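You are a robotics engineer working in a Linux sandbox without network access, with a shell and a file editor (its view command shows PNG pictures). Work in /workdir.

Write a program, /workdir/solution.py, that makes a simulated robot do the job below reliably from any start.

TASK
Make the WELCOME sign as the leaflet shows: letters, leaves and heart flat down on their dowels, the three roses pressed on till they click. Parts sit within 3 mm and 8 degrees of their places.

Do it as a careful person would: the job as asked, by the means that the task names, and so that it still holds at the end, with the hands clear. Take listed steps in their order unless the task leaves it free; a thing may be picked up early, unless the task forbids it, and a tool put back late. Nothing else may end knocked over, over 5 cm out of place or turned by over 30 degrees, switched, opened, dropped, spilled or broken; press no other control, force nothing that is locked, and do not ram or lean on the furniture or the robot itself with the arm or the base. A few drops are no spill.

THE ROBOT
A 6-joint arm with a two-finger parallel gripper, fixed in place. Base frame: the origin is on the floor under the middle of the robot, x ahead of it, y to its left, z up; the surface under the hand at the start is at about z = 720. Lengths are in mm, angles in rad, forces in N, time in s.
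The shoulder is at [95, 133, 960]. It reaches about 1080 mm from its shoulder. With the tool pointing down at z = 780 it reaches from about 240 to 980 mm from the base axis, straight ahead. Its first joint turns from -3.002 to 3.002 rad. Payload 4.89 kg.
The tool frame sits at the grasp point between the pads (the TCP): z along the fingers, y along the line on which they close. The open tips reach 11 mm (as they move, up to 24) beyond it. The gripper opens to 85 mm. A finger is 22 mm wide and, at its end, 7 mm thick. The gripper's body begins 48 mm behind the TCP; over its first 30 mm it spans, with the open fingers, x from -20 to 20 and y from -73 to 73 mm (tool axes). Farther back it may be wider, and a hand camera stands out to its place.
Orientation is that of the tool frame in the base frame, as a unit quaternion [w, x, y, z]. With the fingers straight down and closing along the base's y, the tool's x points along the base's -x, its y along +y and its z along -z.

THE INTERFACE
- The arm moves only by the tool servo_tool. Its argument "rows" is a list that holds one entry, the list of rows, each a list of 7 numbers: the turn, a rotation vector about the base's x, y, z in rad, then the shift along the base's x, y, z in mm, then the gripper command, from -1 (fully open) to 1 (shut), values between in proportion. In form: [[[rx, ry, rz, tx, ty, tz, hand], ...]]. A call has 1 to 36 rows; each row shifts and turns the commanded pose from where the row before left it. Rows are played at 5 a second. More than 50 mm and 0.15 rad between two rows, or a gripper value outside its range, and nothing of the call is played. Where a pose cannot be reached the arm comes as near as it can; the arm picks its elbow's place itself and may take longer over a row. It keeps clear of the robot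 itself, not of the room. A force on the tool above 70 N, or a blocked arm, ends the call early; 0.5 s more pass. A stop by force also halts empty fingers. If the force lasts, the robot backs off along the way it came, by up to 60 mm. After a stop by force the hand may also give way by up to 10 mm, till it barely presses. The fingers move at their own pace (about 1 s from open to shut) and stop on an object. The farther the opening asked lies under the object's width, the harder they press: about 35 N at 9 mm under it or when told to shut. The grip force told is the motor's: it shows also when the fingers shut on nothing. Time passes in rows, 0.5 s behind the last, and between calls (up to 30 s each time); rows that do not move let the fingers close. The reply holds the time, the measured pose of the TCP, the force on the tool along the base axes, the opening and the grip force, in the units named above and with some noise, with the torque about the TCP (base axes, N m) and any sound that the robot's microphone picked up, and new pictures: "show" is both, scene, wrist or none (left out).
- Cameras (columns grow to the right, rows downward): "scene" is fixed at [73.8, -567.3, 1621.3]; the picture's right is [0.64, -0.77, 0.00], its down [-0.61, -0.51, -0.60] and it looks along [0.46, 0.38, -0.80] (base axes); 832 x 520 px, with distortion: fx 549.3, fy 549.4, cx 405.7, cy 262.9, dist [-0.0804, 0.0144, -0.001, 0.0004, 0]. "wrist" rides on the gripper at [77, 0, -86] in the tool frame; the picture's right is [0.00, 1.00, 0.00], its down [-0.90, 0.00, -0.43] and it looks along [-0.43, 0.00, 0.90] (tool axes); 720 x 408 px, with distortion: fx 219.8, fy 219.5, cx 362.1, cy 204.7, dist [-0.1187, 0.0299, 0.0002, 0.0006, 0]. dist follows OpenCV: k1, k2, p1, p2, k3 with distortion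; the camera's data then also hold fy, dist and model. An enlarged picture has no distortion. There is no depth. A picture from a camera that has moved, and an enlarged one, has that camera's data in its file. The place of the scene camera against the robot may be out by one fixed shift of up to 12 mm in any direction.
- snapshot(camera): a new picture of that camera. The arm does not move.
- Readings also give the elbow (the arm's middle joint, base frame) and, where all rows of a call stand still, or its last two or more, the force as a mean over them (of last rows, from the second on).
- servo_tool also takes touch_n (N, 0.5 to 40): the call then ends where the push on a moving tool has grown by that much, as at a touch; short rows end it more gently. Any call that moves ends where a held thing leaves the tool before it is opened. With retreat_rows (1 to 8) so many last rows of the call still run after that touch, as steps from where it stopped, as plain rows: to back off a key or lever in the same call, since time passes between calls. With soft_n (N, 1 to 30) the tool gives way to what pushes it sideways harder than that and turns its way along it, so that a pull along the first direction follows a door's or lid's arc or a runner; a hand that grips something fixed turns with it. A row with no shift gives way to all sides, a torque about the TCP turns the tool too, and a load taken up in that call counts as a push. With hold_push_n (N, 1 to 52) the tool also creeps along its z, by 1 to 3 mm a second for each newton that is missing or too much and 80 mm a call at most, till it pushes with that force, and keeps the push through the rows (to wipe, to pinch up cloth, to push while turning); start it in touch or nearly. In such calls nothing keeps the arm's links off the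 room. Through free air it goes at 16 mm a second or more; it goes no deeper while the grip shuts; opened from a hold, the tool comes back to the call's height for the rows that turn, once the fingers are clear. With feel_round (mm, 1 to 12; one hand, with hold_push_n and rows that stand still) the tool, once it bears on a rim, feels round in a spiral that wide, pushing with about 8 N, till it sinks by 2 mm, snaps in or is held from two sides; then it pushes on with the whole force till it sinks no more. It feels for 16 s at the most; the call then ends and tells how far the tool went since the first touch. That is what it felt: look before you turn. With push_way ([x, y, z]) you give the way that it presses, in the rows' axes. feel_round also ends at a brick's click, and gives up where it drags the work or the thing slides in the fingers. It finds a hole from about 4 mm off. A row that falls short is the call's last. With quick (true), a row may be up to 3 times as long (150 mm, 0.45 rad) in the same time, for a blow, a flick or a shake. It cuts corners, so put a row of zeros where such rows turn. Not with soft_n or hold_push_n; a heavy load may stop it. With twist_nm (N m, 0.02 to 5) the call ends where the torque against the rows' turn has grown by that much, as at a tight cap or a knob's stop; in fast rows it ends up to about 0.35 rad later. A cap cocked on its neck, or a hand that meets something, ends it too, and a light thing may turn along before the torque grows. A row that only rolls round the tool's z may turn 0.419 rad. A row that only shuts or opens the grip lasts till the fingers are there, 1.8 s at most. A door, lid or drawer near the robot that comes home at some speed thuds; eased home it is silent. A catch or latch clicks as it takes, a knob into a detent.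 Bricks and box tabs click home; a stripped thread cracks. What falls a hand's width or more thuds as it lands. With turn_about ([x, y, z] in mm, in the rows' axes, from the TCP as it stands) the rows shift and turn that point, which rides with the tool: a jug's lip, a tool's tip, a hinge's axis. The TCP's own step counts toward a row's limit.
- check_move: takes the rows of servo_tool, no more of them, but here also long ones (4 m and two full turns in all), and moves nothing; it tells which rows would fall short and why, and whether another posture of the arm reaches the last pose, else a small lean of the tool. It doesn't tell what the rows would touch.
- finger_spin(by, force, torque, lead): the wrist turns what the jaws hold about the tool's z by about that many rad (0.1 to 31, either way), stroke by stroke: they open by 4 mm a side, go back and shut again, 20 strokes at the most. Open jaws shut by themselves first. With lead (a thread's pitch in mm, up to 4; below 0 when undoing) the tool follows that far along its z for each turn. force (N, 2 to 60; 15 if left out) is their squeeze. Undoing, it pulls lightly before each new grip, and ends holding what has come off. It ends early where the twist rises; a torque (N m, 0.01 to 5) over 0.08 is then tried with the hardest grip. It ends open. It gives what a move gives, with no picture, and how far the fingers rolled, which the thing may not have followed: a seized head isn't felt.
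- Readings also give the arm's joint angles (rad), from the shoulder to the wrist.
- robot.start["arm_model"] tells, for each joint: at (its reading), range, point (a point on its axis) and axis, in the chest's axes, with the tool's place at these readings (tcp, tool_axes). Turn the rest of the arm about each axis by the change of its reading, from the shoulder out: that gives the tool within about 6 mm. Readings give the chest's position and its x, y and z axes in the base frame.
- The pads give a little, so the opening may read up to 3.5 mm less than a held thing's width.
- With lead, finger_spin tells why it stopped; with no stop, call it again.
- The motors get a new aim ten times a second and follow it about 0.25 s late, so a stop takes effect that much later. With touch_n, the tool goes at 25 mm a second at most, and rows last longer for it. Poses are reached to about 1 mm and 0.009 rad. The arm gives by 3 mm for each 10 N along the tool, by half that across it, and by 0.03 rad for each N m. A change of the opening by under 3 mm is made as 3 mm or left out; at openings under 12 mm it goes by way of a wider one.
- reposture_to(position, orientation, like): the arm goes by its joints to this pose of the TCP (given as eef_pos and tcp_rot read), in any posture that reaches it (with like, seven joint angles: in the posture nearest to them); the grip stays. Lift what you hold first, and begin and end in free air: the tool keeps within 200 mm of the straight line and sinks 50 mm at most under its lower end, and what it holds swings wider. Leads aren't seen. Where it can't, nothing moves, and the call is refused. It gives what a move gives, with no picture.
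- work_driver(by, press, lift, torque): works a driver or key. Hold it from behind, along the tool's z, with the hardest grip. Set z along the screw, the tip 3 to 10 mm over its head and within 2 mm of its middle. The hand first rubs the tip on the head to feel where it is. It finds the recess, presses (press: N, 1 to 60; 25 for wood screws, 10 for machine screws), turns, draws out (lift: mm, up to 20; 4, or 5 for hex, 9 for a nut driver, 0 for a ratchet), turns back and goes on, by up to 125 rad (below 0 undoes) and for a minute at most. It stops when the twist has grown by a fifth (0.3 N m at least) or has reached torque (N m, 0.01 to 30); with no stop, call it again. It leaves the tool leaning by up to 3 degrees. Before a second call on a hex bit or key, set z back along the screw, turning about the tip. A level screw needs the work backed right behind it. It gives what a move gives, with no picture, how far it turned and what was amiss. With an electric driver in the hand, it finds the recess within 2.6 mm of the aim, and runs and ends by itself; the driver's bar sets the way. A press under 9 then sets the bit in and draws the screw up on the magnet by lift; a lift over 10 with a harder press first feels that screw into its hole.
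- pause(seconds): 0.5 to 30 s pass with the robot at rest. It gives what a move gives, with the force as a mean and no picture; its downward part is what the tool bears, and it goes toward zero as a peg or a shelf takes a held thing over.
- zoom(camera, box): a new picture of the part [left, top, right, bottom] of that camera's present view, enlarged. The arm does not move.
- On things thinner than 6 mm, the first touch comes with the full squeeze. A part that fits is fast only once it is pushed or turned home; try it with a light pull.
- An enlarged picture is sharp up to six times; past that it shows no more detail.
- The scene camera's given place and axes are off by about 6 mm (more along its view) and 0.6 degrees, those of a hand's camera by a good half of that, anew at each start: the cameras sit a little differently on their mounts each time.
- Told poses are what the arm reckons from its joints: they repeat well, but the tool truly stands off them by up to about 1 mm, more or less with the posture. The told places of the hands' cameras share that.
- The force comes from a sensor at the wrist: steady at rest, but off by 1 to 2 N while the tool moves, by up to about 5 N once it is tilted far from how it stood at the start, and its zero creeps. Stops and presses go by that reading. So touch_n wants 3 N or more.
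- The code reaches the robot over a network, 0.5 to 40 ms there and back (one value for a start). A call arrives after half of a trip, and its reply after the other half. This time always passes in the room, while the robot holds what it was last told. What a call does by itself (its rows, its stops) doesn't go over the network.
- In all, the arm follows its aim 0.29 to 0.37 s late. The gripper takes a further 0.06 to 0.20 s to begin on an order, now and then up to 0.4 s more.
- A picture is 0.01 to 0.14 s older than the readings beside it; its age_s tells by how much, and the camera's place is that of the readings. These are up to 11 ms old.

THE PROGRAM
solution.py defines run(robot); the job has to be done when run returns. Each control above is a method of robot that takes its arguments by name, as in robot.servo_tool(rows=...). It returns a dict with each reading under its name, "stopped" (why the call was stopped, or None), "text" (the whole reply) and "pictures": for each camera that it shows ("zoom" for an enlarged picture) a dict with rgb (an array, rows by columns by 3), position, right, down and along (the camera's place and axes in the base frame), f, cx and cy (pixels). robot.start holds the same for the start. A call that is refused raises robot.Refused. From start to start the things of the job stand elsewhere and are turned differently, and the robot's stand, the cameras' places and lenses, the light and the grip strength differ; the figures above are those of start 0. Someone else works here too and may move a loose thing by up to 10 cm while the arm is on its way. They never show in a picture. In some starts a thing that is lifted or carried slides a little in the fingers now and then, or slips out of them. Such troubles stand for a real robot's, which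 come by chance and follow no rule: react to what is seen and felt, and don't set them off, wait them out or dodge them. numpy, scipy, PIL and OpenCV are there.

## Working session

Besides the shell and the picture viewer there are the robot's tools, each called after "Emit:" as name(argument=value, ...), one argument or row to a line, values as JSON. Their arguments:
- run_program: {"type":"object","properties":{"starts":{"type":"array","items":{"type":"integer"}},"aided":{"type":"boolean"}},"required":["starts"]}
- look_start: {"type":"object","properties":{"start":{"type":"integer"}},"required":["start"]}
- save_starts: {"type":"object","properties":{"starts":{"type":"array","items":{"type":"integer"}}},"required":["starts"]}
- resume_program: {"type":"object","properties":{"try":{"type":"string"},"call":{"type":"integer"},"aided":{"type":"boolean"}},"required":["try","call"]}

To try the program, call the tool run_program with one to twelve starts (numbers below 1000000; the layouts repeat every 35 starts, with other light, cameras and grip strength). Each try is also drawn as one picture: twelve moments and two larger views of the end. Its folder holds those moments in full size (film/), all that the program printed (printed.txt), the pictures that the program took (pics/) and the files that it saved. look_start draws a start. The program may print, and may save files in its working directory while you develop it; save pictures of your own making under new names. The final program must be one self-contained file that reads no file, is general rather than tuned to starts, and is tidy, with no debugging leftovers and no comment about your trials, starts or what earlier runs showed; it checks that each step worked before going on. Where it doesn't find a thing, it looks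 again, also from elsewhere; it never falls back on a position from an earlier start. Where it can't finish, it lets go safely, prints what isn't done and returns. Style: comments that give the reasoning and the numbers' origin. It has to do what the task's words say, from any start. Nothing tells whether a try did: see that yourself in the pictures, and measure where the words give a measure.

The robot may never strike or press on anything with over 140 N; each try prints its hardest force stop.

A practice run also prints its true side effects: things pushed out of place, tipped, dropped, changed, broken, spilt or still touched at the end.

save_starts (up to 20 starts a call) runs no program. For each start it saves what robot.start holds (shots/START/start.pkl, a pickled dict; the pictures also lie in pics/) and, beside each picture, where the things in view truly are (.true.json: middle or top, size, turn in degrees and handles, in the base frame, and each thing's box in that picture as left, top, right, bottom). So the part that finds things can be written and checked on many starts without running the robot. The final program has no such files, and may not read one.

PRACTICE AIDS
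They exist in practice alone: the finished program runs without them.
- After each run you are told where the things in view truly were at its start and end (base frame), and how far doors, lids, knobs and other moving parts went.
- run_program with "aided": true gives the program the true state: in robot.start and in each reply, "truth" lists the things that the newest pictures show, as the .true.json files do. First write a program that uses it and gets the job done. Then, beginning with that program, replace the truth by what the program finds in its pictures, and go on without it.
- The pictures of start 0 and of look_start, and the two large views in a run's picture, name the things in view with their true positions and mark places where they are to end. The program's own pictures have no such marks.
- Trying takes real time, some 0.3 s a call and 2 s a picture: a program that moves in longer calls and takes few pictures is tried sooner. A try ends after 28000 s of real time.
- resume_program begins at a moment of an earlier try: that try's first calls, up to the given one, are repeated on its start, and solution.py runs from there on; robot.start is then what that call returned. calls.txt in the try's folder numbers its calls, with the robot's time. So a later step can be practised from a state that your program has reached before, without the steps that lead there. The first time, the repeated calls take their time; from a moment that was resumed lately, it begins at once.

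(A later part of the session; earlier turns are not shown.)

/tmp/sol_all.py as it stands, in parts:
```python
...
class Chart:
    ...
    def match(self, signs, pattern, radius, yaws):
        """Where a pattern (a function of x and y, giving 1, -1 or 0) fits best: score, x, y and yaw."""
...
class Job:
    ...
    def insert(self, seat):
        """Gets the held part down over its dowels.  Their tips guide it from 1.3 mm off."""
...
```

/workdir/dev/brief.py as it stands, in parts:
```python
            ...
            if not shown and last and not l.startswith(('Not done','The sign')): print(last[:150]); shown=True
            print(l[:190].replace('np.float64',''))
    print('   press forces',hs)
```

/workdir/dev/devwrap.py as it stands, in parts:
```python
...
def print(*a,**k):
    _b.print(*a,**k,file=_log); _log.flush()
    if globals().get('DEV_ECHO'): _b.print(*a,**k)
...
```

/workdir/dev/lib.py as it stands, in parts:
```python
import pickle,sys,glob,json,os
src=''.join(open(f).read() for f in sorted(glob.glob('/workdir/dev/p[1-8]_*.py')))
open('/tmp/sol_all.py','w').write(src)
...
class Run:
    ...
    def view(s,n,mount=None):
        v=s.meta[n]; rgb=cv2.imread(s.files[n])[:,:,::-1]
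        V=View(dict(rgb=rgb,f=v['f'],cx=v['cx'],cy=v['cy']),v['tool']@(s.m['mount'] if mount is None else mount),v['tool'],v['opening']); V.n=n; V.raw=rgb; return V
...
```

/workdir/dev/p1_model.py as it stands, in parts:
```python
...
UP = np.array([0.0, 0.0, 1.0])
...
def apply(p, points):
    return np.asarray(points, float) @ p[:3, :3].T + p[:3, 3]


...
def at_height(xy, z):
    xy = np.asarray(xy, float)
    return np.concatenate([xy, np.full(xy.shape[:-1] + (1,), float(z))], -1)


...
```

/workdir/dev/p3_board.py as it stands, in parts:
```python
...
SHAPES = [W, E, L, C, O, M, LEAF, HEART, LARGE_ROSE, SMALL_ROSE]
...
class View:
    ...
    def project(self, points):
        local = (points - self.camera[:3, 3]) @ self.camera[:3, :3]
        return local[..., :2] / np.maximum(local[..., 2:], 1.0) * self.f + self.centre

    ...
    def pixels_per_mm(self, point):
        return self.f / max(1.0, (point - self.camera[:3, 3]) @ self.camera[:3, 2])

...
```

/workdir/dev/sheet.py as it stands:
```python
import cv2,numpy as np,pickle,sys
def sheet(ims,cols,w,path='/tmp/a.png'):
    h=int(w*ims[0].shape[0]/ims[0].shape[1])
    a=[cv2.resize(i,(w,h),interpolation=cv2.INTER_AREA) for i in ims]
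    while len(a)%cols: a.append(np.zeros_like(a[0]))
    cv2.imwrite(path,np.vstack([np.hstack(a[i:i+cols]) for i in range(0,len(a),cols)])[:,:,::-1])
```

Emit:
run_program(
  starts=[35,36,37,39,41,45],
)

```text
start 35: the program ran to its end; ended at 721 s after 281 calls; force stops 0; side effects: none; picture: runs/012_start35/film.png
truly, at the start (base frame, mm): round sign board middle [640.0, -65.0, 735.0], turned -90.0 degrees; wooden letter w middle [607.0, 196.0, 736.0], turned -93.0 degrees; wooden letter e middle [759.0, 260.0, 732.0], turned -176.0 degrees; wooden letter l middle [435.0, 240.0, 731.0], turned 69.0 degrees; wooden letter c middle [691.0, 324.0, 736.0], turned 8.0 degrees; wooden letter o middle [599.0, 355.0, 736.0], turned -68.0 degrees; wooden letter m middle [490.0, 389.0, 733.0], turned 112.0 degrees; wooden letter e middle [697.0, 200.0, 736.0], turned -84.0 degrees; wooden leaf middle [800.0, -319.0, 726.0], turned 95.0 degrees; wooden leaf middle [628.0, -487.0, 735.0], turned -77.0 degrees; wooden leaf middle [725.0, -542.0, 726.0], turned -170.0 degrees; wooden leaf middle [668.0, -310.0, 735.0], turned 149.0 degrees; wooden leaf middle [446.0, -380.0, 731.0], turned -171.0 degrees; wooden leaf middle [589.0, -573.0, 726.0], turned -146.0 degrees; wooden heart middle [574.0, 284.0, 735.0], turned 9.0 degrees; large rose middle [605.0, -390.0, 742.0], turned 0.0 degrees
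truly, at the end (base frame, mm): round sign board middle [640.0, -65.0, 735.0], turned -90.0 degrees; wooden letter w middle [607.0, 211.0, 736.0], turned -87.0 degrees; wooden letter e middle [759.0, 260.0, 732.0], turned -177.0 degrees; wooden letter l middle [453.0, 192.0, 733.0], turned 3.0 degrees; wooden letter c middle [696.0, 325.0, 736.0], turned 8.0 degrees; wooden letter o middle [597.0, 306.0, 736.0], turned -87.0 degrees; wooden letter m middle [595.0, -70.0, 748.0], turned -58.0 degrees; wooden letter e middle [605.0, 7.0, 753.0], turned -94.0 degrees; wooden leaf middle [800.0, -319.0, 726.0], turned 95.0 degrees; wooden leaf middle [628.0, -487.0, 735.0], turned -77.0 degrees; wooden leaf middle [668.0, -310.0, 735.0], turned 149.0 degrees; wooden leaf middle [446.0, -380.0, 731.0], turned -171.0 degrees; wooden leaf middle [665.0, -85.0, 747.0], turned 139.0 degrees; wooden heart middle [568.0, 249.0, 735.0], turned -27.0 degrees; large rose middle [635.0, 48.0, 759.0], turned -100.0 degrees; small rose middle [632.0, -97.0, 760.0], turned 92.0 degrees
Traceback (most recent call last):
  File "solution.py", line 1750, in run
    try: _run(_Proxy(robot))
         ~~~~^^^^^^^^^^^^^^^
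  File "solution.py", line 1691, in run
    part = job.find(step); job.take(part, step)
  File "solution.py", line 1353, in find
    scene.notice(self.arm.look(near, 2.2), part)
    ~~~~~~~~~~~~^^^^^^^^^^^^^^^^^^^^^^^^^^^^^^^^
  File "solution.py", line 1027, in notice
    part = self.identify(view, present, point - 8 * UP, [s for s in SHAPES if s.colour in colours])
  File "solution.py", line 989, in identify
    for start in self.resting_poses(view, heights, shape, guess, any_way):
                 ~~~~~~~~~~~~~~~~~~^^^^^^^^^^^^^^^^^^^^^^^^^^^^^^^^^^^^^^
  File "solution.py", line 967, in resting_poses
    planes += [hull[(-(hull[:, :2] @ spot + hull[:, 3]) / hull[:, 2]).argmin()] for spot in spots]
                    ~~~~~~~~~~~~~~~~~~~~~~~~~~~~~~~~~~~~~~~~~~~~~~~~~~~~~~~~^^
ValueError: attempt to get argmin of an empty sequence

real 896 cpu 221 calls 281 pics 76 clock 721.1 done 0

start 36: the program ran to its end; ended at 1191 s after 392 calls; force stops 0; side effects: none; picture: runs/012_start36/film.png
truly, at the start (base frame, mm): round sign board middle [724.0, -169.0, 735.0], turned -90.0 degrees; wooden letter w middle [695.0, 96.0, 736.0], turned -96.0 degrees; wooden letter e middle [580.0, 90.0, 736.0], turned 14.0 degrees; wooden letter l middle [536.0, 190.0, 733.0], turned -119.0 degrees; wooden letter c middle [780.0, 136.0, 736.0], turned -59.0 degrees; wooden letter o middle [824.0, 298.0, 732.0], turned 117.0 degrees; wooden letter m middle [973.0, 150.0, 727.0], turned -127.0 degrees; wooden letter e middle [887.0, 63.0, 727.0], turned -125.0 degrees; wooden leaf middle [923.0, -427.0, 726.0], turned -76.0 degrees; wooden leaf middle [777.0, -532.0, 735.0], turned -173.0 degrees; wooden leaf middle [850.0, -536.0, 733.0], turned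 107.0 degrees; wooden leaf middle [705.0, -417.0, 735.0], turned -91.0 degrees; wooden leaf middle [736.0, -589.0, 735.0], turned 55.0 degrees; wooden leaf middle [587.0, -558.0, 735.0], turned 19.0 degrees; wooden heart middle [697.0, 169.0, 735.0], turned -93.0 degrees; large rose middle [705.0, -490.0, 742.0], turned 0.0 degrees
truly, at the end (base frame, mm): round sign board middle [720.0, -127.0, 744.0], turned -85.0 degrees; wooden letter w middle [696.0, 75.0, 740.0], turned -94.0 degrees; wooden letter e middle [611.0, 26.0, 727.0], turned -22.0 degrees; wooden letter l middle [762.0, -18.0, 763.0], turned -167.0 degrees; wooden letter c middle [737.0, -36.0, 762.0], turned 34.0 degrees; wooden letter o middle [738.0, 29.0, 772.0], turned 63.0 degrees; wooden letter m middle [761.0, -255.0, 748.0], turned -92.0 degrees; wooden letter e middle [887.0, 63.0, 727.0], turned -125.0 degrees; wooden leaf middle [923.0, -427.0, 726.0], turned -76.0 degrees; wooden leaf middle [793.0, -355.0, 726.0], turned -170.0 degrees; wooden leaf middle [851.0, -536.0, 733.0], turned 107.0 degrees; wooden leaf middle [703.0, -416.0, 735.0], turned -94.0 degrees; wooden leaf middle [736.0, -589.0, 735.0], turned 55.0 degrees; wooden leaf middle [708.0, -204.0, 757.0], turned 23.0 degrees; wooden heart middle [683.0, -53.0, 760.0], turned -99.0 degrees; large rose middle [754.0, -505.0, 742.0], turned 44.0 degrees
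real 1552 cpu 474 calls 392 pics 108 clock 1190.7 done 0

start 37: the program ran to its end; ended at 1022 s after 334 calls; force stops 0; side effects: none; picture: runs/012_start37/film.png
truly, at the start (base frame, mm): round sign board middle [640.0, -165.0, 735.0], turned -90.0 degrees; wooden letter w middle [598.0, 101.0, 736.0], turned -96.0 degrees; wooden letter e middle [633.0, 246.0, 736.0], turned 120.0 degrees; wooden letter l middle [523.0, 131.0, 736.0], turned 6.0 degrees; wooden letter c middle [466.0, 199.0, 736.0], turned 101.0 degrees; wooden letter o middle [516.0, 273.0, 736.0], turned 53.0 degrees; wooden letter m middle [747.0, 83.0, 734.0], turned -116.0 degrees; wooden letter e middle [764.0, 226.0, 732.0], turned 64.0 degrees; wooden leaf middle [747.0, -426.0, 733.0], turned -41.0 degrees; wooden leaf middle [548.0, -395.0, 735.0], turned -19.0 degrees; wooden leaf middle [798.0, -562.0, 726.0], turned 68.0 degrees; wooden leaf middle [602.0, -418.0, 735.0], turned -97.0 degrees; wooden leaf middle [482.0, -601.0, 732.0], turned 124.0 degrees; wooden leaf middle [480.0, -506.0, 735.0], turned 12.0 degrees; wooden heart middle [600.0, 174.0, 735.0], turned -93.0 degrees; large rose middle [601.0, -503.0, 742.0], turned 78.0 degrees
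truly, at the end (base frame, mm): 
real 1362 cpu 409 calls 334 pics 92 clock 1022.2 done 0

start 39: the program ran to its end; ended at 1038 s after 369 calls; force stops 0; side effects: none; picture: runs/012_start39/film.png
truly, at the start (base frame, mm): round sign board middle [690.0, -15.0, 735.0], turned -90.0 degrees; wooden letter w middle [637.0, 246.0, 736.0], turned -99.0 degrees; wooden letter e middle [554.0, 419.0, 736.0], turned -93.0 degrees; wooden letter l middle [738.0, 395.0, 736.0], turned -58.0 degrees; wooden letter c middle [723.0, 254.0, 736.0], turned 118.0 degrees; wooden letter o middle [840.0, 230.0, 727.0], turned -139.0 degrees; wooden letter m middle [954.0, 355.0, 727.0], turned 63.0 degrees; wooden letter e middle [560.0, 235.0, 736.0], turned 139.0 degrees; wooden leaf middle [741.0, -237.0, 735.0], turned -12.0 degrees; wooden leaf middle [485.0, -304.0, 731.0], turned -169.0 degrees; wooden leaf middle [611.0, -399.0, 735.0], turned 136.0 degrees; wooden leaf middle [645.0, -262.0, 735.0], turned -92.0 degrees; wooden leaf middle [583.0, -262.0, 735.0], turned -46.0 degrees; wooden leaf middle [485.0, -418.0, 731.0], turned -161.0 degrees; wooden heart middle [643.0, 318.0, 735.0], turned -96.0 degrees; large rose middle [644.0, -335.0, 742.0], turned -1.0 degrees
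truly, at the end (base frame, mm): round sign board middle [690.0, -15.0, 735.0], turned -90.0 degrees; wooden letter w middle [632.0, 244.0, 736.0], turned -104.0 degrees; wooden letter e middle [612.0, 200.0, 733.0], turned 79.0 degrees; wooden letter l middle [656.0, 198.0, 734.0], turned 168.0 degrees; wooden letter c middle [692.0, 177.0, 741.0], turned -33.0 degrees; wooden letter o middle [723.0, 42.0, 754.0], turned 142.0 degrees; wooden letter m middle [925.0, 291.0, 727.0], turned 77.0 degrees; wooden letter e middle [569.0, 165.0, 727.0], turned -115.0 degrees; wooden leaf middle [741.0, -237.0, 735.0], turned -12.0 degrees; wooden leaf middle [485.0, -304.0, 731.0], turned -169.0 degrees; wooden leaf middle [611.0, -399.0, 735.0], turned 136.0 degrees; wooden leaf middle [645.0, -262.0, 735.0], turned -92.0 degrees; wooden leaf middle [692.0, -140.0, 752.0], turned 41.0 degrees; wooden leaf middle [485.0, -418.0, 731.0], turned -161.0 degrees; wooden heart middle [641.0, 148.0, 747.0], turned -108.0 degrees; large rose middle [724.0, -54.0, 760.0], turned -5.0 degrees
real 1299 cpu 351 calls 369 pics 98 clock 1038.2 done 0

start 41: the program ran to its end; ended at 790 s after 297 calls; force stops 0; side effects: none; picture: runs/012_start41/film.png
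truly, at the start (base frame, mm): round sign board middle [740.0, -115.0, 735.0], turned -90.0 degrees; wooden letter w middle [751.0, 151.0, 736.0], turned 110.0 degrees; wooden letter e middle [572.0, 255.0, 736.0], turned -68.0 degrees; wooden letter l middle [679.0, 113.0, 736.0], turned -111.0 degrees; wooden letter c middle [918.0, 236.0, 727.0], turned 5.0 degrees; wooden letter o middle [581.0, 129.0, 736.0], turned 115.0 degrees; wooden letter m middle [694.0, 289.0, 736.0], turned 110.0 degrees; wooden letter e middle [782.0, 304.0, 736.0], turned 8.0 degrees; wooden leaf middle [838.0, -374.0, 735.0], turned -153.0 degrees; wooden leaf middle [841.0, -449.0, 735.0], turned 134.0 degrees; wooden leaf middle [783.0, -530.0, 735.0], turned 91.0 degrees; wooden leaf middle [705.0, -367.0, 735.0], turned -91.0 degrees; wooden leaf middle [852.0, -532.0, 733.0], turned -178.0 degrees; wooden leaf middle [535.0, -436.0, 726.0], turned -72.0 degrees; wooden heart middle [691.0, 214.0, 735.0], turned -84.0 degrees; large rose middle [705.0, -440.0, 742.0], turned 0.0 degrees
truly, at the end (base frame, mm): round sign board middle [740.0, -115.0, 735.0], turned -90.0 degrees; wooden letter w middle [748.0, 149.0, 736.0], turned 97.0 degrees; wooden letter e middle [638.0, 68.0, 736.0], turned -83.0 degrees; wooden letter l middle [629.0, 7.0, 757.0], turned 64.0 degrees; wooden letter c middle [886.0, 127.0, 727.0], turned 21.0 degrees; wooden letter o middle [565.0, 40.0, 727.0], turned 62.0 degrees; wooden letter m middle [689.0, 216.0, 736.0], turned 73.0 degrees; wooden letter e middle [766.0, 265.0, 736.0], turned -1.0 degrees; wooden leaf middle [838.0, -374.0, 735.0], turned -153.0 degrees; wooden leaf middle [841.0, -449.0, 735.0], turned 134.0 degrees;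 wooden leaf middle [770.0, -281.0, 753.0], turned 25.0 degrees; wooden leaf middle [705.0, -367.0, 735.0], turned -91.0 degrees; wooden leaf middle [852.0, -532.0, 733.0], turned -178.0 degrees; wooden leaf middle [535.0, -436.0, 726.0], turned -72.0 degrees; wooden heart middle [684.0, 131.0, 735.0], turned -58.0 degrees; large rose middle [766.0, -312.0, 743.0], turned -6.0 degrees
Traceback (most recent call last):
  File "solution.py", line 1750, in run
    try: _run(_Proxy(robot))
         ~~~~^^^^^^^^^^^^^^^
  File "solution.py", line 1691, in run
    part = job.find(step); job.take(part, step)
  File "solution.py", line 1353, in find
    scene.notice(self.arm.look(near, 2.2), part)
    ~~~~~~~~~~~~^^^^^^^^^^^^^^^^^^^^^^^^^^^^^^^^
  File "solution.py", line 1027, in notice
    part = self.identify(view, present, point - 8 * UP, [s for s in SHAPES if s.colour in colours])
  File "solution.py", line 989, in identify
    for start in self.resting_poses(view, heights, shape, guess, any_way):
                 ~~~~~~~~~~~~~~~~~~^^^^^^^^^^^^^^^^^^^^^^^^^^^^^^^^^^^^^^
  File "solution.py", line 967, in resting_poses
    planes += [hull[(-(hull[:, :2] @ spot + hull[:, 3]) / hull[:, 2]).argmin()] for spot in spots]
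                    ~~~~~~~~~~~~~~~~~~~~~~~~~~~~~~~~~~~~~~~~~~~~~~~~~~~~~~~~^^
ValueError: attempt to get argmin of an empty sequence

real 996 cpu 257 calls 297 pics 80 clock 790.0 done 0

start 45: the program ran to its end; ended at 1028 s after 369 calls; force stops 0; side effects: none; picture: runs/012_start45/film.png
truly, at the start (base frame, mm): round sign board middle [687.0, -153.0, 735.0], turned -91.0 degrees; wooden letter w middle [655.0, 87.0, 736.0], turned -95.0 degrees; wooden letter e middle [520.0, 218.0, 736.0], turned 64.0 degrees; wooden letter l middle [482.0, 146.0, 727.0], turned -34.0 degrees; wooden letter c middle [897.0, 110.0, 727.0], turned -96.0 degrees; wooden letter o middle [769.0, 186.0, 736.0], turned 27.0 degrees; wooden letter m middle [627.0, 269.0, 736.0], turned -126.0 degrees; wooden letter e middle [822.0, 287.0, 727.0], turned -103.0 degrees; wooden leaf middle [825.0, -452.0, 726.0], turned 61.0 degrees; wooden leaf middle [619.0, -651.0, 726.0], turned 148.0 degrees; wooden leaf middle [717.0, -672.0, 726.0], turned 109.0 degrees; wooden leaf middle [672.0, -411.0, 735.0], turned 67.0 degrees; wooden leaf middle [548.0, -392.0, 735.0], turned 153.0 degrees; wooden leaf middle [497.0, -618.0, 726.0], turned 136.0 degrees; wooden heart middle [648.0, 169.0, 735.0], turned -148.0 degrees; large rose middle [659.0, -486.0, 742.0], turned 1.0 degrees
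truly, at the end (base frame, mm): round sign board middle [687.0, -153.0, 735.0], turned -91.0 degrees; wooden letter w middle [645.0, 66.0, 736.0], turned -93.0 degrees; wooden letter e middle [526.0, 188.0, 736.0], turned 57.0 degrees; wooden letter l middle [543.0, 121.0, 736.0], turned 26.0 degrees; wooden letter c middle [672.0, -132.0, 748.0], turned -92.0 degrees; wooden letter o middle [702.0, 52.0, 742.0], turned 10.0 degrees; wooden letter m middle [602.0, 140.0, 736.0], turned -98.0 degrees; wooden letter e middle [822.0, 287.0, 727.0], turned -103.0 degrees; wooden leaf middle [825.0, -452.0, 726.0], turned 61.0 degrees; wooden leaf middle [640.0, -535.0, 735.0], turned 171.0 degrees; wooden leaf middle [717.0, -672.0, 726.0], turned 109.0 degrees; wooden leaf middle [672.0, -411.0, 735.0], turned 67.0 degrees; wooden leaf middle [566.0, -353.0, 726.0], turned 166.0 degrees; wooden leaf middle [497.0, -618.0, 726.0], turned 136.0 degrees; wooden heart middle [653.0, 83.0, 749.0], turned -108.0 degrees; large rose middle [697.0, -355.0, 743.0], turned 3.0 degrees
real 1301 cpu 361 calls 369 pics 95 clock 1028.3 done 0
```

```bash
cd /workdir; for d in runs/012_*; do echo == $d; grep -E "calibration|DROP|TROUBLE|SKIP|stopped|not there|short" $d/log.txt | grep -v "held thing left" | sed 's/np.float64//g; s/array//g' | cut -c1-170; done
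```

```text
== runs/012_start35
calibration [0.25 0.9 ] [640.54 -65.8  740.97] -90.11035969793002 0.012091254110527302 [-3.59  4.89  4.12]
DROP large rose n 55 row 9 14 [736. -78. 810.] found [(([ 712., -128.,  741.]), 0, (1.45))]
DROP letter L n 70 row 3 23 [453. 169. 813.] found [(([431., 223., 720.]), 0, (1.39))]
DROP small rose n 84 row 4 17 [ 553. -304.  811.] found [(([ 525., -354.,  729.]), 0, (1.42))]
DROP letter E n 98 row 3 7 [572.  54. 809.] found [(([613.,  98., 741.]), 0, (1.36))]
DROP small rose n 112 row 8 13 [ 725. -126.  811.] found [(([ 694., -164.,  741.]), 0, (1.14))]
DROP leaf n 126 row 11 17 [677. -19. 812.] found [(([665., -86., 741.]), 0, (1.41))]
DROP heart n 140 row 1 15 [574. 211. 811.] found [(([569., 249., 729.]), 0, (1.47))]
DROP letter W n 154 row 0 4 [566. 153. 813.] found [(([608., 210., 729.]), 0, (1.42))]
DROP letter M n 168 row 22 28 [ 602. -112.  809.] found [(([596., -71., 741.]), 0, (1.39))]
DROP letter L n 183 row 3 28 [467. 171. 814.] found []
DROP small rose n 197 row 2 13 [ 669. -258.  811.] found [(([ 677., -227.,  741.]), 0, (1.4))]
TROUBLE the fingers closed on something else
DROP letter O n 223 row 3 29 [592. 278. 816.] found [(([598., 306., 729.]), 0, (1.35))]
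DROP large rose n 237 row 5 13 [620.  94. 810.] found [(([636.,  47., 741.]), 0, (1.23))]
SKIP 2
DROP small rose n 251 row 3 17 [642. -65. 811.] found []
DROP letter E n 265 row 2 14 [596. -80. 809.] found [(([606.,   3., 748.]), 21, (1.35))]
DROP small rose n 279 row 4 16 [ 757. -262.  811.] found [(([ 635., -102.,  749.]), 18, (0.93))]
== runs/012_start36
calibration [0.26 0.94] [ 724.46 -168.3   741.19] -89.694904827027 0.12145664056093079 [-0.65 -0.25 -3.49]
DROP large rose n 55 row 1 14 [ 738. -406.  810.] found [(([ 717., -460.,  729.]), 0, (1.42))]
DROP letter L n 71 row 3 9 [622.  -0. 809.] found [(([617.,  15., 720.]), 0, (0.91))]
DROP small rose n 85 row 7 38 [ 684. -542.  812.] found [(([ 679., -564.,  729.]), 0, (1.42))]
DROP letter E n 99 row 1 16 [594.  60. 809.] found [(([586.,  83., 729.]), 0, (1.39))]
DROP small rose n 113 row 9 13 [ 832. -208.  812.] found [(([ 754., -243.,  748.]), 17, (1.18))]
DROP leaf n 127 row 3 14 [ 777. -324.  813.] found [(([ 793., -354.,  720.]), 0, (1.18))]
DROP heart n 141 row 3 9 [670. -45. 811.] found [(([675.,  -2., 741.]), 0, (1.41))]
TROUBLE the fingers closed on something else
DROP letter M n 167 row 8 15 [ 729. -216.  809.] found [(([ 784., -135.,  741.]), 0, (1.42))]
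DROP letter L n 181 row 3 7 [ 702. -112.  817.] found [(([665., -63., 751.]), 19, (0.98))]
   not there any more: small rose 183 [ 753.6  -243.35  758.29]
DROP small rose n 197 row 3 17 [ 626. -330.  813.] found [(([ 611., -338.,  720.]), 0, (0.99)), (([ 754., -250.,  747.]), 18, (1.08))]
DROP letter C n 211 row 5 9 [ 697. -166.  811.] found [(([723., -76., 749.]), 14, (1.33))]
DROP letter O n 225 row 6 23 [780. 109. 812.] found [(([777., 136., 729.]), 0, (1.39))]
DROP large rose n 239 row 0 15 [ 736. -413.  810.] found [(([ 760., -503.,  737.]), 17, (1.09))]
SKIP 2
   not there any more: small rose 241 [ 754.16 -249.29  758.53]
   not there any more: small rose 243 [ 613.59 -341.92  736.68]
   not there any more: small rose 247 [ 750.04 -247.65  757.71]
   not there any more: small rose 249 [ 609.14 -340.23  737.14]
TROUBLE the small rose keeps out of sight
DROP letter E n 266 row 4 15 [618.  23. 809.] found [(([611.,  27., 720.]), 0, (1.34))]
SKIP 16
DROP leaf n 280 row 8 15 [ 732. -155.  813.] found [(([ 706., -246.,  741.]), 0, (1.23))]
DROP heart n 294 row 0 12 [688. -91. 811.] found []
DROP letter W n 308 row 0 5 [670.  10. 817.] found [(([697.,  77., 729.]), 0, (1.4))]
DROP letter M n 322 row 4 10 [ 729. -392.  809.] found [(([ 756., -299.,  741.]), 0, (1.4))]
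   not there any more: letter L 324 [664.56 -60.9  748.2 ]
   not there any more: letter L 330 [658.28 -40.97 748.19]
   not there any more: letter L 332 [664.56 -60.81 748.2 ]
DROP letter L n 350 row 23 28 [737. 113. 815.] found []
   not there any more: small rose 352 [ 753.13 -243.8   757.87]
   not there any more: small rose 354 [ 613.31 -340.18  737.21]
   not there any more: small rose 358 [ 750.25 -248.06  757.74]
   not there any more: small rose 360 [ 609.21 -339.96  731.69]
TROUBLE the small rose keeps out of sight
letter C   n368 at [723. -77. 747.] tilt 13 plan 1.6 hold 0.8 lean 7 w 42 share 1.30/0.86 shift 0.7 short [-1.   -0.87  6.58] grip -0.5 f 42 [ 0.18 -2.17 -0.11]
DROP letter C n 378 row 11 46 [725. -16. 820.] found [(([736., -36., 754.]), 11, (1.27))]
DROP letter O n 392 row 10 32 [729.  10. 811.] found []
== runs/012_start37
calibration [0.26 0.94] [ 639.87 -164.54  740.81] -90.0172864929629 0.06405129324150526 [-3.28 -0.81  3.  ]
DROP large rose n 55 row 8 17 [ 701. -267.  810.] found [(([ 681., -314.,  741.]), 0, (1.45))]
DROP letter L n 69 row 4 15 [543.  36. 809.] found []
DROP small rose n 83 row 6 15 [ 637. -235.  811.] found [(([ 598., -283.,  741.]), 0, (1.38))]
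DROP letter E n 98 row 14 29 [598.  74. 809.] found []
DROP small rose n 112 row 11 18 [ 606. -474.  811.] found [(([ 656., -461.,  729.]), 0, (1.1))]
DROP leaf n 126 row 5 19 [ 606. -244.  812.] found [(([ 584., -290.,  741.]), 0, (1.33))]
DROP heart n 140 row 2 9 [584.   3. 811.] found []
SKIP 0
DROP letter M n 154 row 1 10 [691. -18. 810.] found [(([728.,  34., 725.]), 9, (1.21))]
SKIP 2
   not there any more: small rose 156 [ 655.93 -461.5   740.31]
DROP small rose n 170 row 12 17 [ 785. -113.  813.] found [(([ 783., -159.,  741.]), 0, (1.31))]
DROP letter C n 185 row 5 27 [496. 109. 809.] found [(([488., 129., 729.]), 0, (1.4))]
DROP letter O n 199 row 9 21 [549.  19. 809.] found [(([552.,  31., 720.]), 0, (1.26))]
DROP large rose n 213 row 0 13 [ 666. -227.  810.] found [(([ 683., -299.,  741.]), 0, (1.44))]
   not there any more: letter L 216 [576.09  43.26 736.14]
   not there any more: letter L 220 [576.75  42.99 726.84]
   not there any more: letter L 224 [576.97  43.12 726.83]
letter L   n232 at [578.  42. 720.] tilt 0 plan 21.1 hold 5.1 lean 28 w 52 share 0.90/0.46 shift 0.4 TROUBLE the letter L is no longer where it was
DROP small rose n 249 row 11 15 [574. 174. 811.] found [(([790., 124., 725.]), 17, (1.13))]
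DROP letter E n 263 row 9 22 [661.  77. 809.] found [(([674.,  97., 729.]), 0, (1.33))]
small rose n268 at [791. 129. 728.] tilt 19 plan 0.3 hold 0.0 lean 18 w 38 share 1.04/0.54 shift 0.9 TROUBLE the small rose is no longer where it was
DROP leaf n 285 row 1 14 [ 601. -339.  812.] found [(([ 588., -305.,  741.]), 0, (1.37))]
SKIP 13
SKIP 0
DROP letter M n 299 row 5 9 [ 573. -190.  809.] found [(([ 626., -122.,  747.]), 13, (1.39))]
SKIP 2
   not there any more: small rose 301 [ 654.37 -458.53  745.42]
small rose n306 at [794. 126. 727.] tilt 18 plan 0.4 hold 0.0 lean 20 w 38 share 1.05/0.47 shift 2.9 TROUBLE the small rose is no longer where it was
DROP letter C n 323 row 0 22 [496. 104. 809.] found [(([484., 131., 729.]), 0, (1.39))]
letter O   n328 at [552.  31. 720.] tilt 0 plan 5.6 hold 3.4 lean 19 w 52 share 1.26/0.85 shift 0.1 short [-2.48  0.35  6.11] TROUBLE the fingers met something
== runs/012_start39
calibration [0.26 0.94] [689.36 -15.84 741.25] -90.08909162035407 0.2117484121117032 [-0.66 -0.48  0.46]
DROP large rose n 55 row 6 14 [ 748. -113.  810.] found [(([ 726., -151.,  746.]), 13, (1.45))]
DROP letter L n 69 row 0 10 [707. 317. 809.] found [(([738., 383., 729.]), 0, (1.4))]
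DROP small rose n 83 row 3 17 [ 641. -202.  812.] found [(([ 629., -213.,  726.]), 14, (1.15))]
DROP letter E n 98 row 7 32 [581. 195. 809.] found [(([569., 165., 720.]), 0, (1.37))]
DROP small rose n 112 row 4 13 [ 788. -258.  812.] found [(([ 787., -316.,  727.]), 24, (1.33))]
DROP leaf n 126 row 10 23 [690. -83. 813.] found [(([ 698., -132.,  741.]), 0, (1.33))]
DROP heart n 140 row 5 9 [624.  22. 811.] found [(([627.,  81., 741.]), 0, (1.45))]
DROP letter W n 154 row 0 5 [625. 180. 810.] found [(([636., 240., 729.]), 0, (1.39))]
DROP letter M n 168 row 2 30 [897. 270. 816.] found [(([924., 291., 720.]), 0, (1.34))]
DROP letter L n 182 row 4 10 [652. 152. 809.] found [(([683., 193., 736.]), 8, (0.92))]
DROP small rose n 196 row 19 35 [ 770. -110.  813.] found [(([742., -81., 748.]), 20, (1.05))]
DROP letter C n 211 row 4 29 [700. 203. 809.] found [(([696., 222., 738.]), 23, (1.2))]
DROP letter O n 226 row 3 20 [796. 154. 813.] found [(([812., 165., 720.]), 0, (1.36))]
DROP large rose n 240 row 2 16 [703. -19. 810.] found [(([723., -55., 741.]), 0, (1.17))]
SKIP 2
   not there any more: small rose 242 [746.93 -88.08 752.75]
   not there any more: small rose 246 [ 628.42 -208.9   736.47]
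   not there any more: small rose 250 [744.6  -91.27 757.8 ]
small rose n255 at [ 624. -208.  727.] tilt 18 plan 4.2 hold 2.5 lean 16 w 38 share 1.08/0.26 shift 1.7 TROUBLE the small rose is no longer where it was
DROP letter E n 272 row 6 10 [624. 106. 809.] found [(([610., 204., 734.]), 44, (1.31))]
small rose n277 at [ 625. -207.  727.] tilt 19 plan 4.3 hold 2.2 lean 14 w 38 share 1.00/0.33 shift 0.9 TROUBLE the small rose is no longer where it was
DROP leaf n 294 row 1 17 [ 686. -175.  812.] found [(([ 689., -141.,  746.]), 16, (1.37))]
DROP heart n 308 row 1 9 [621. 201. 810.] found [(([640., 147., 741.]), 0, (1.38))]
letter W   n313 at [631. 242. 729.] tilt 0 plan 3.7 hold 2.5 lean 18 w 55 share 1.37/0.98 shift 0.3 short [-0.53 -4.84 16.39] TROUBLE the fingers met something
SKIP 2
small rose n337 at [ 631. -210.  726.] tilt 17 plan 3.0 hold 1.3 lean 14 w 38 share 0.99/0.36 shift 1.3 TROUBLE the small rose is no longer where it was
DROP letter C n 354 row 7 23 [674. 147. 809.] found []
DROP letter O n 369 row 8 17 [699.  14. 813.] found [(([720.,  41., 748.]), 15, (1.42))]
== runs/012_start41
calibration [0.26 0.93] [ 739.78 -114.8   740.59] -89.97699281253317 0.1478437265949998 [-0.36 -1.49 -7.31]
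DROP large rose n 55 row 5 14 [ 791. -242.  809.] found []
DROP letter L n 69 row 1 6 [675.  11. 809.] found [(([678.,  71., 720.]), 0, (1.2))]
DROP small rose n 83 row 9 13 [836. -30. 811.] found [(([783., -78., 747.]), 19, (1.17))]
DROP letter E n 97 row 5 9 [674.   7. 809.] found []
DROP small rose n 111 row 9 18 [ 714. -304.  811.] found [(([ 723., -277.,  741.]), 0, (1.45))]
DROP leaf n 125 row 15 22 [789. -62. 812.] found [(([ 788., -103.,  741.]), 0, (1.33))]
DROP heart n 139 row 1 9 [683.  89. 811.] found [(([687., 157., 729.]), 0, (1.46))]
DROP letter W n 153 row 1 28 [744. 140. 810.] found [(([748., 150., 729.]), 0, (1.36))]
DROP letter M n 167 row 4 28 [685. 190. 809.] found [(([689., 217., 729.]), 0, (1.34))]
letter L   n172 at [679.  70. 720.] tilt 0 plan 29.7 hold 8.2 lean 32 w 12 share 1.13/0.73 shift 0.2 short [-0.25 -0.74  1.87] grip -0.1 f 31 [-0.94  1.41  1.65]
DROP letter L n 182 row 2 6 [584. -54. 819.] found []
DROP small rose n 196 row 6 17 [ 702. -371.  811.] found [(([ 648., -299.,  726.]), 18, (1.01))]
DROP letter C n 211 row 3 15 [808. 102. 811.] found [(([885., 127., 720.]), 0, (1.36))]
DROP letter O n 225 row 13 29 [632.  -8. 809.] found [(([565.,  39., 720.]), 0, (1.32))]
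SKIP 14
SKIP 2
DROP small rose n 239 row 11 17 [ 815. -106.  811.] found [(([ 787., -154.,  741.]), 0, (1.37))]
DROP letter E n 253 row 1 15 [755. 236. 809.] found [(([766., 265., 729.]), 0, (1.23))]
DROP small rose n 267 row 8 14 [725. 186. 811.] found [(([736., 135., 742.]), 0, (1.42))]
DROP leaf n 281 row 8 21 [ 752. -293.  812.] found []
DROP heart n 295 row 0 9 [682.  74. 812.] found [(([684., 131., 729.]), 0, (1.47))]
== runs/012_start45
calibration [0.24 0.83] [ 687.2  -152.95  741.01] -90.44584072491942 0.07336007299350658 [-2.39  0.9  -2.78]
DROP large rose n 55 row 5 14 [ 739. -283.  810.] found []
DROP letter L n 69 row 5 10 [642. -64. 813.] found [(([596., -15., 741.]), 0, (1.34))]
DROP small rose n 83 row 3 13 [ 666. -312.  811.] found [(([ 632., -401.,  729.]), 0, (1.34))]
DROP letter E n 97 row 2 22 [539. 166. 809.] found [(([532., 191., 729.]), 0, (1.26))]
DROP small rose n 111 row 9 18 [ 743. -258.  811.] found [(([ 725., -281.,  741.]), 0, (1.38))]
DROP leaf n 125 row 1 20 [ 580. -330.  813.] found [(([ 566., -352.,  720.]), 0, (1.35))]
DROP heart n 139 row 4 10 [628. -45. 811.] found [(([633.,   8., 741.]), 0, (1.42))]
DROP letter W n 153 row 0 4 [618.  10. 810.] found [(([645.,  66., 729.]), 0, (1.35))]
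DROP letter M n 167 row 2 13 [631. 113. 809.] found [(([629., 178., 729.]), 0, (1.37))]
DROP letter L n 181 row 41 46 [606. 154. 813.] found [(([594., 129., 729.]), 0, (1.41))]
DROP small rose n 195 row 0 17 [ 718. -314.  811.] found [(([ 724., -279.,  741.]), 0, (1.42))]
DROP letter C n 209 row 6 10 [ 621. -112.  809.] found [(([670., -76., 745.]), 12, (1.41))]
DROP letter O n 223 row 7 17 [679. -20. 809.] found [(([702.,  59., 729.]), 0, (1.18))]
SKIP 14
DROP letter L n 237 row 2 11 [615.   8. 807.] found [(([549., 130., 729.]), 0, (1.38))]
DROP small rose n 251 row 5 18 [688. -69. 811.] found [(([ 714., -135.,  748.]), 17, (1.14))]
DROP letter E n 265 row 0 20 [545. 169. 809.] found [(([525., 189., 729.]), 0, (1.18))]
small rose n270 at [ 714. -132.  748.] tilt 17 plan 0.3 hold 0.0 lean 17 w 38 share 1.09/0.24 shift 1.8 TROUBLE the small rose is no longer where it was
DROP leaf n 288 row 3 21 [ 650. -485.  813.] found [(([ 640., -535.,  729.]), 0, (1.41))]
DROP heart n 302 row 2 6 [634. 122. 811.] found [(([653.,  77., 735.]), 18, (1.2))]
SKIP 0
DROP letter M n 316 row 0 11 [617.  81. 809.] found [(([601., 140., 729.]), 0, (1.36))]
DROP letter L n 331 row 0 13 [563.  94. 813.] found [(([543., 121., 729.]), 0, (1.41))]
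small rose n337 at [ 715. -134.  748.] tilt 19 plan 0.8 hold 0.5 lean 11 w 38 share 1.06/0.46 shift 0.5 TROUBLE the small rose is no longer where it was
DROP letter C n 354 row 1 11 [ 676. -213.  810.] found [(([ 671., -132.,  741.]), 0, (1.42))]
DROP letter O n 369 row 1 18 [705.  22. 813.] found [(([702.,  50., 736.]), 14, (1.29))]
```

```bash
cd /workdir; cat > /tmp/t.py <<'EOF'
import sys; sys.path.insert(0,'/workdir/dev')
from lib import *
ims=[]
for d in sorted(glob.glob('/workdir/runs/012_*')):
    r=Run(os.path.basename(d))
    for l in open(d+'/log.txt'):
        l=l.replace('np.float64','').replace('array','')
        m=re.match(r'DROP (.*) n (\d+) row \d+ \d+ \[(.*?)\] found (.*)',l)
        if not m: continue
        f=eval(m[4]); n=int(m[2]); v=r.view(n)
        if f and f[0][2]>1.22: continue
        if ('rose' in m[1])!=(sys.argv[1]=='rose'): continue
        p=np.array(f[0][0]) if f else at_height([float(x) for x in m[3].split()][:2],735)
        half=50 if f else 130
        c=v.project(p+8*UP); z=120/(half*v.pixels_per_mm(p)); A=np.array([[z,0,120-z*c[0]],[0,z,120-z*c[1]]])
        im=cv2.warpAffine(((v.raw/255.)**.75*255).astype(np.uint8),A,(240,240),flags=cv2.INTER_CUBIC)
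        cv2.putText(im,f'{r.start}/{n} {m[1][-6:]} {f[0][2] if f else "-"}',(2,12),0,.45,(0,0,255),1); ims.append(im)
print(len(ims)); sheet(ims,6,240)
EOF
python3 /tmp/t.py rose; cp /tmp/a.png /tmp/b.png; python3 /tmp/t.py flat
```

```text
16
21
```

View /tmp/b.png

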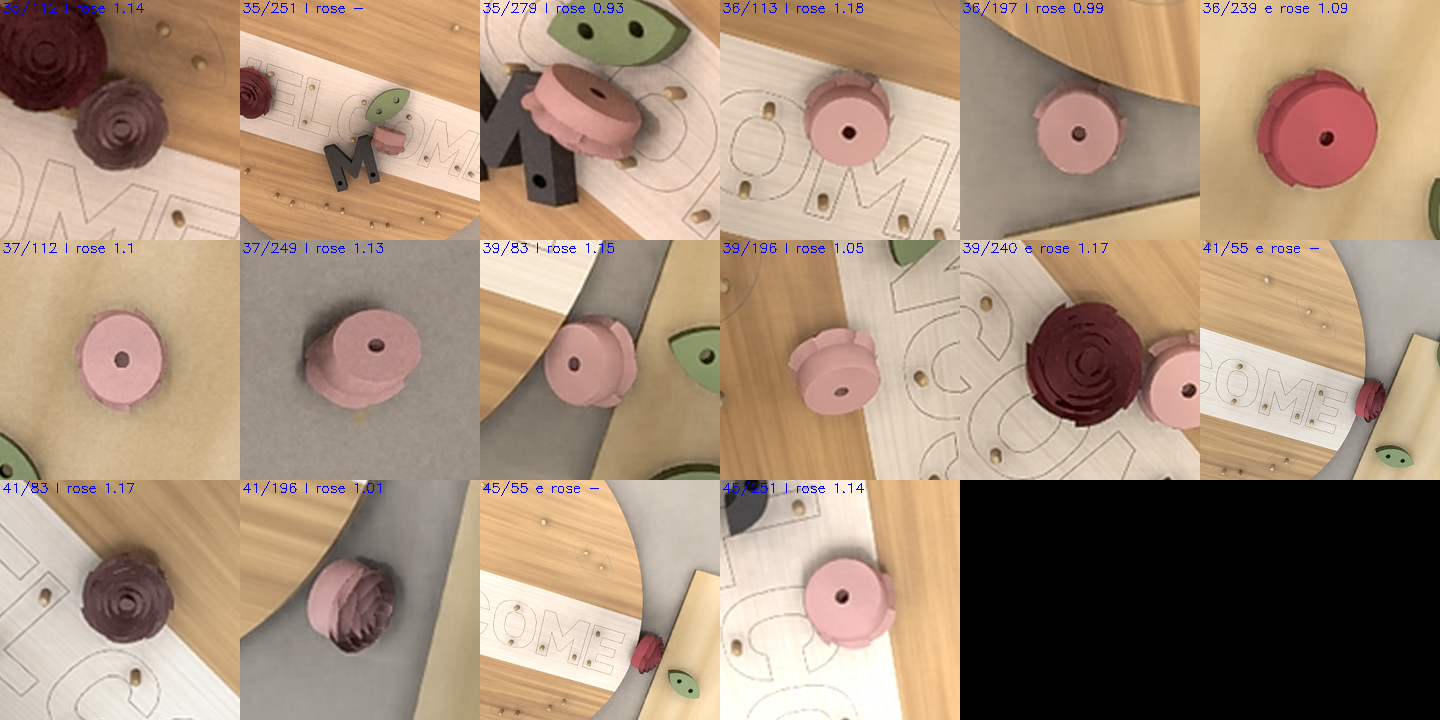

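View /tmp/a.png

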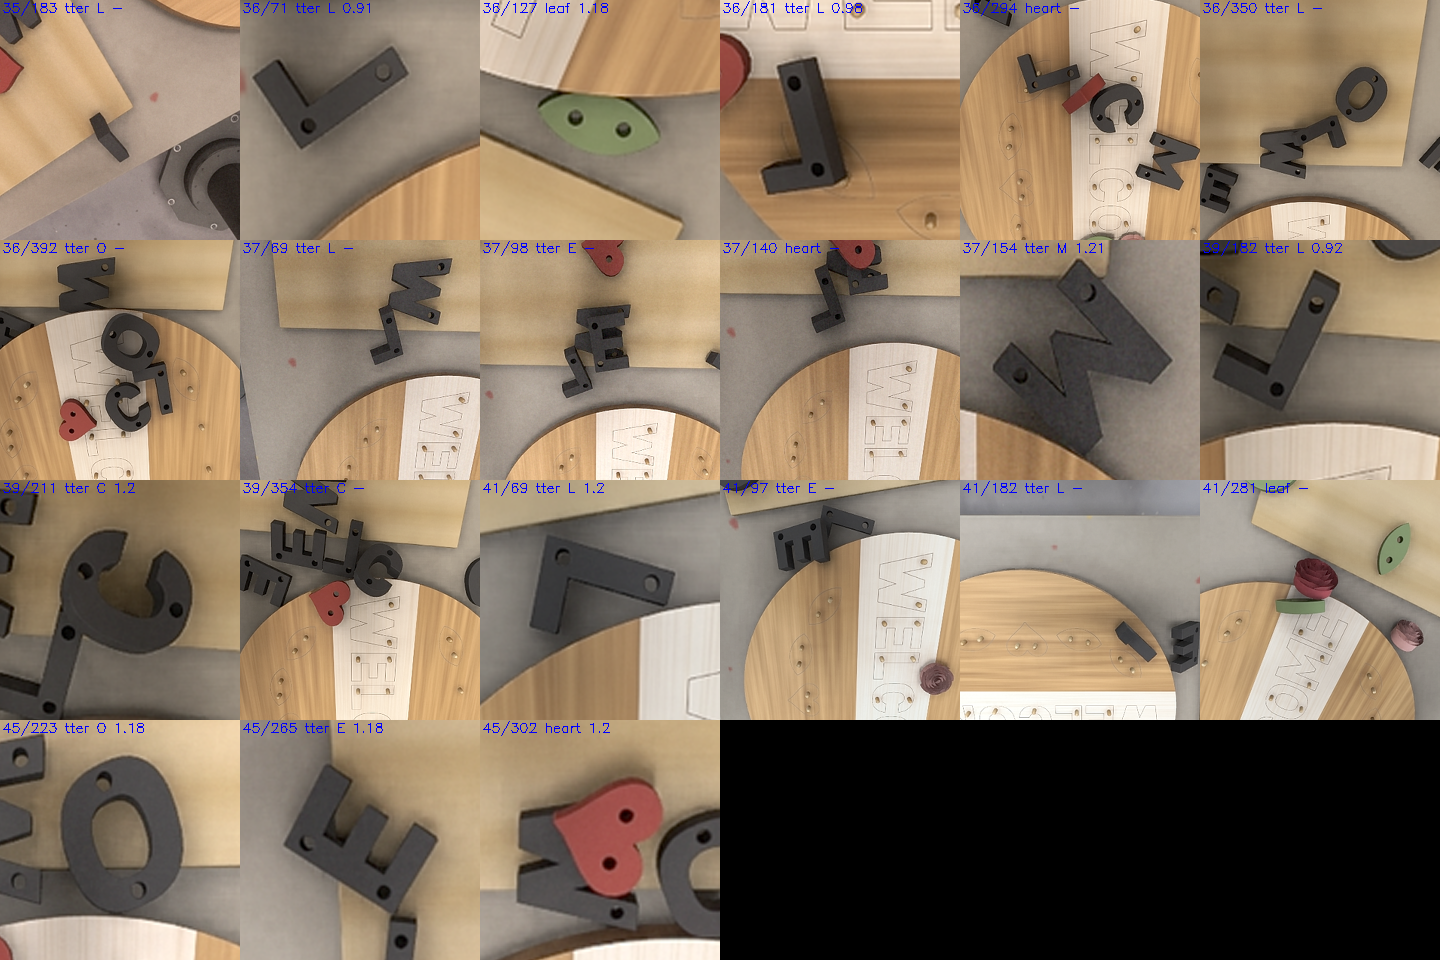

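```bash
cd /workdir; grep -B2 -A4 "held thing left" runs/010_*/log.txt runs/011_*/log.txt -h | grep -E "^(letter|leaf|heart|small|large)|recover at|call" | cut -c1-100; grep -A12 "^#37[0-6] " runs/012_start36/replies.txt | grep -E "^#|force|eef_pos|stopped" | cut -c1-120 | head -40
cat > /tmp/t.py <<'EOF'
import sys; sys.path.insert(0,'/workdir/dev')
from lib import *
ims=[]
for d in sorted(glob.glob('/workdir/runs/012_*')):
    r=Run(os.path.basename(d)); seen=set()
    for nt in r.m['notes']:
        if nt[0]=='take' and 'rose' not in nt[2]:
            if nt[2] in seen:
                v=r.view(nt[1]); sh=[s for s in SHAPES if s.name==nt[2]][0]; p=apply(nt[3],UP*sh.height)
                c=v.project(p); z=100/(30*v.pixels_per_mm(p)); A=np.array([[z,0,100-z*c[0]],[0,z,100-z*c[1]]])
                im=cv2.warpAffine(((v.raw/255.)**.6*255).astype(np.uint8),A,(200,200),flags=cv2.INTER_CUBIC)
                cv2.putText(im,f'{r.start}/{nt[1]}',(2,12),0,.45,(0,0,255),1); ims.append(im)
            seen.add(nt[2])
print(len(ims)); sheet(ims[:40],8,200)
EOF
python3 /tmp/t.py
```

```text
letter W   n40 at [598. 101. 729.] tilt 0 plan 0.0 hold 0.0 lean 0 w 47 share 0.91/0.97 shift 0.2 gr
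   [call 44 stopped: stopped in row 5: the held thing left the tool; the commanded pose is now the m
letter W: stopped in row 5: the held thing left the tool; the commanded pose is now the measured one
   recover at [570.9  -0.1 810. ] opening 37.1 47.5 fallen True
letter W   n54 at [594.  78. 729.] tilt 0 plan 0.0 hold 0.0 lean 0 w 47 share 0.92/0.98 shift 0.4 gr
leaf       n210 at [ 583. -262.  729.] tilt 0 plan 0.0 hold 0.0 lean 0 w 25 share 0.93/0.98 shift 0.
   [call 213 stopped: stopped in row 7: the held thing left the tool; the commanded pose is now the 
leaf: stopped in row 7: the held thing left the tool; the commanded pose is now the measured one
   recover at [ 583.3 -261.8  795.4] opening 14.4 24.8 fallen True
leaf       n223 at [ 611. -399.  729.] tilt 0 plan 0.0 hold 0.0 lean 0 w 25 share 0.91/0.97 shift 0.
letter M   n132 at [627. 268. 729.] tilt 0 plan 0.0 hold 0.0 lean 0 w 52 share 1.10/0.90 shift 0.6 g
   [call 135 stopped: stopped in row 7: the held thing left the tool; the commanded pose is now the 
   recover at [617.8 255.3 791.6] opening 42.3 52.0 fallen True
letter M   n145 at [626. 265. 729.] tilt 0 plan 0.0 hold 0.0 lean 0 w 52 share 1.16/0.94 shift 0.6 g
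leaf       n287 at [ 742. -481.  729.] tilt 0 plan 0.0 hold 0.0 lean 0 w 25 share 1.39/0.98 shift 0.
   [call 291 stopped: stopped in row 7: the held thing left the tool; the commanded pose is now the 
   recover at [ 716.7 -387.8  808.7] opening 15.1 24.8 fallen True
leaf       n301 at [ 730. -433.  729.] tilt 0 plan 0.0 hold 0.0 lean 0 w 25 share 1.36/0.97 shift 0.
leaf       n240 at [ 531. -456.  729.] tilt 0 plan 0.0 hold 0.0 lean 0 w 25 share 1.44/0.99 shift 0.
   [call 244 stopped: stopped in row 16: the held thing left the tool; the commanded pose is now the
   recover at [598.   14.7 812.1] opening 15.1 24.8 fallen True
leaf       n254 at [587. -69. 741.] tilt 0 plan 0.0 hold 0.0 lean 0 w 25 share 1.40/0.98 shift 0.3 g
letter M   n133 at [541. 257. 727.] tilt 10 plan 0.1 hold 0.0 lean 9 w 52 share 1.11/0.89 shift 0.5 
   [call 136 stopped: stopped in row 7: the held thing left the tool; the commanded pose is now the 
   recover at [542.9 244.5 789.2] opening 41.9 52.0 fallen True
letter M   n146 at [542. 251. 726.] tilt 10 plan 0.2 hold 0.0 lean 11 w 52 share 1.17/0.92 shift 0.3
#370 servo_tool {}
eef_pos: [727.9, -79.1, 779.9]
wrist_force: [0.3, -1.9, -0.4]
mean force: [0.26, -2.07, -0.26]
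grasp_force: 0.1
#371 servo_tool {}
eef_pos: [727.8, -79.1, 780.1]
wrist_force: [0.7, -2.2, -0.5]
mean force: [0.18, -2.17, -0.11]
grasp_force: 41.8
#372 servo_tool {}
eef_pos: [731.1, -81.9, 819.8]
wrist_force: [-0.4, -3.8, -7.8]
mean force: [-0.75, -3.12, -7.79]
grasp_force: 41.5
#373 servo_tool {}
eef_pos: [731.1, -81.6, 819.8]
wrist_force: [-0.7, -2.0, -7.4]
mean force: [-0.57, -2.49, -7.58]
grasp_force: 43.1
#374 servo_tool {}
eef_pos: [716.8, 102.1, 819.7]
wrist_force: [-0.1, -1.5, -0.1]
grasp_force: 0.0
#375 servo_tool {}
eef_pos: [716.8, 102.1, 819.6]
wrist_force: [0.3, -2.0, 0.1]
mean force: [0.1, -1.93, 0.02]
grasp_force: 0.1
#376 servo_tool {}
eef_pos: [716.8, 102.1, 849.5]
wrist_force: [-0.4, -1.7, -0.8]
mean force: [-0.32, -1.54, -0.37]
grasp_force: 0.0
38
```

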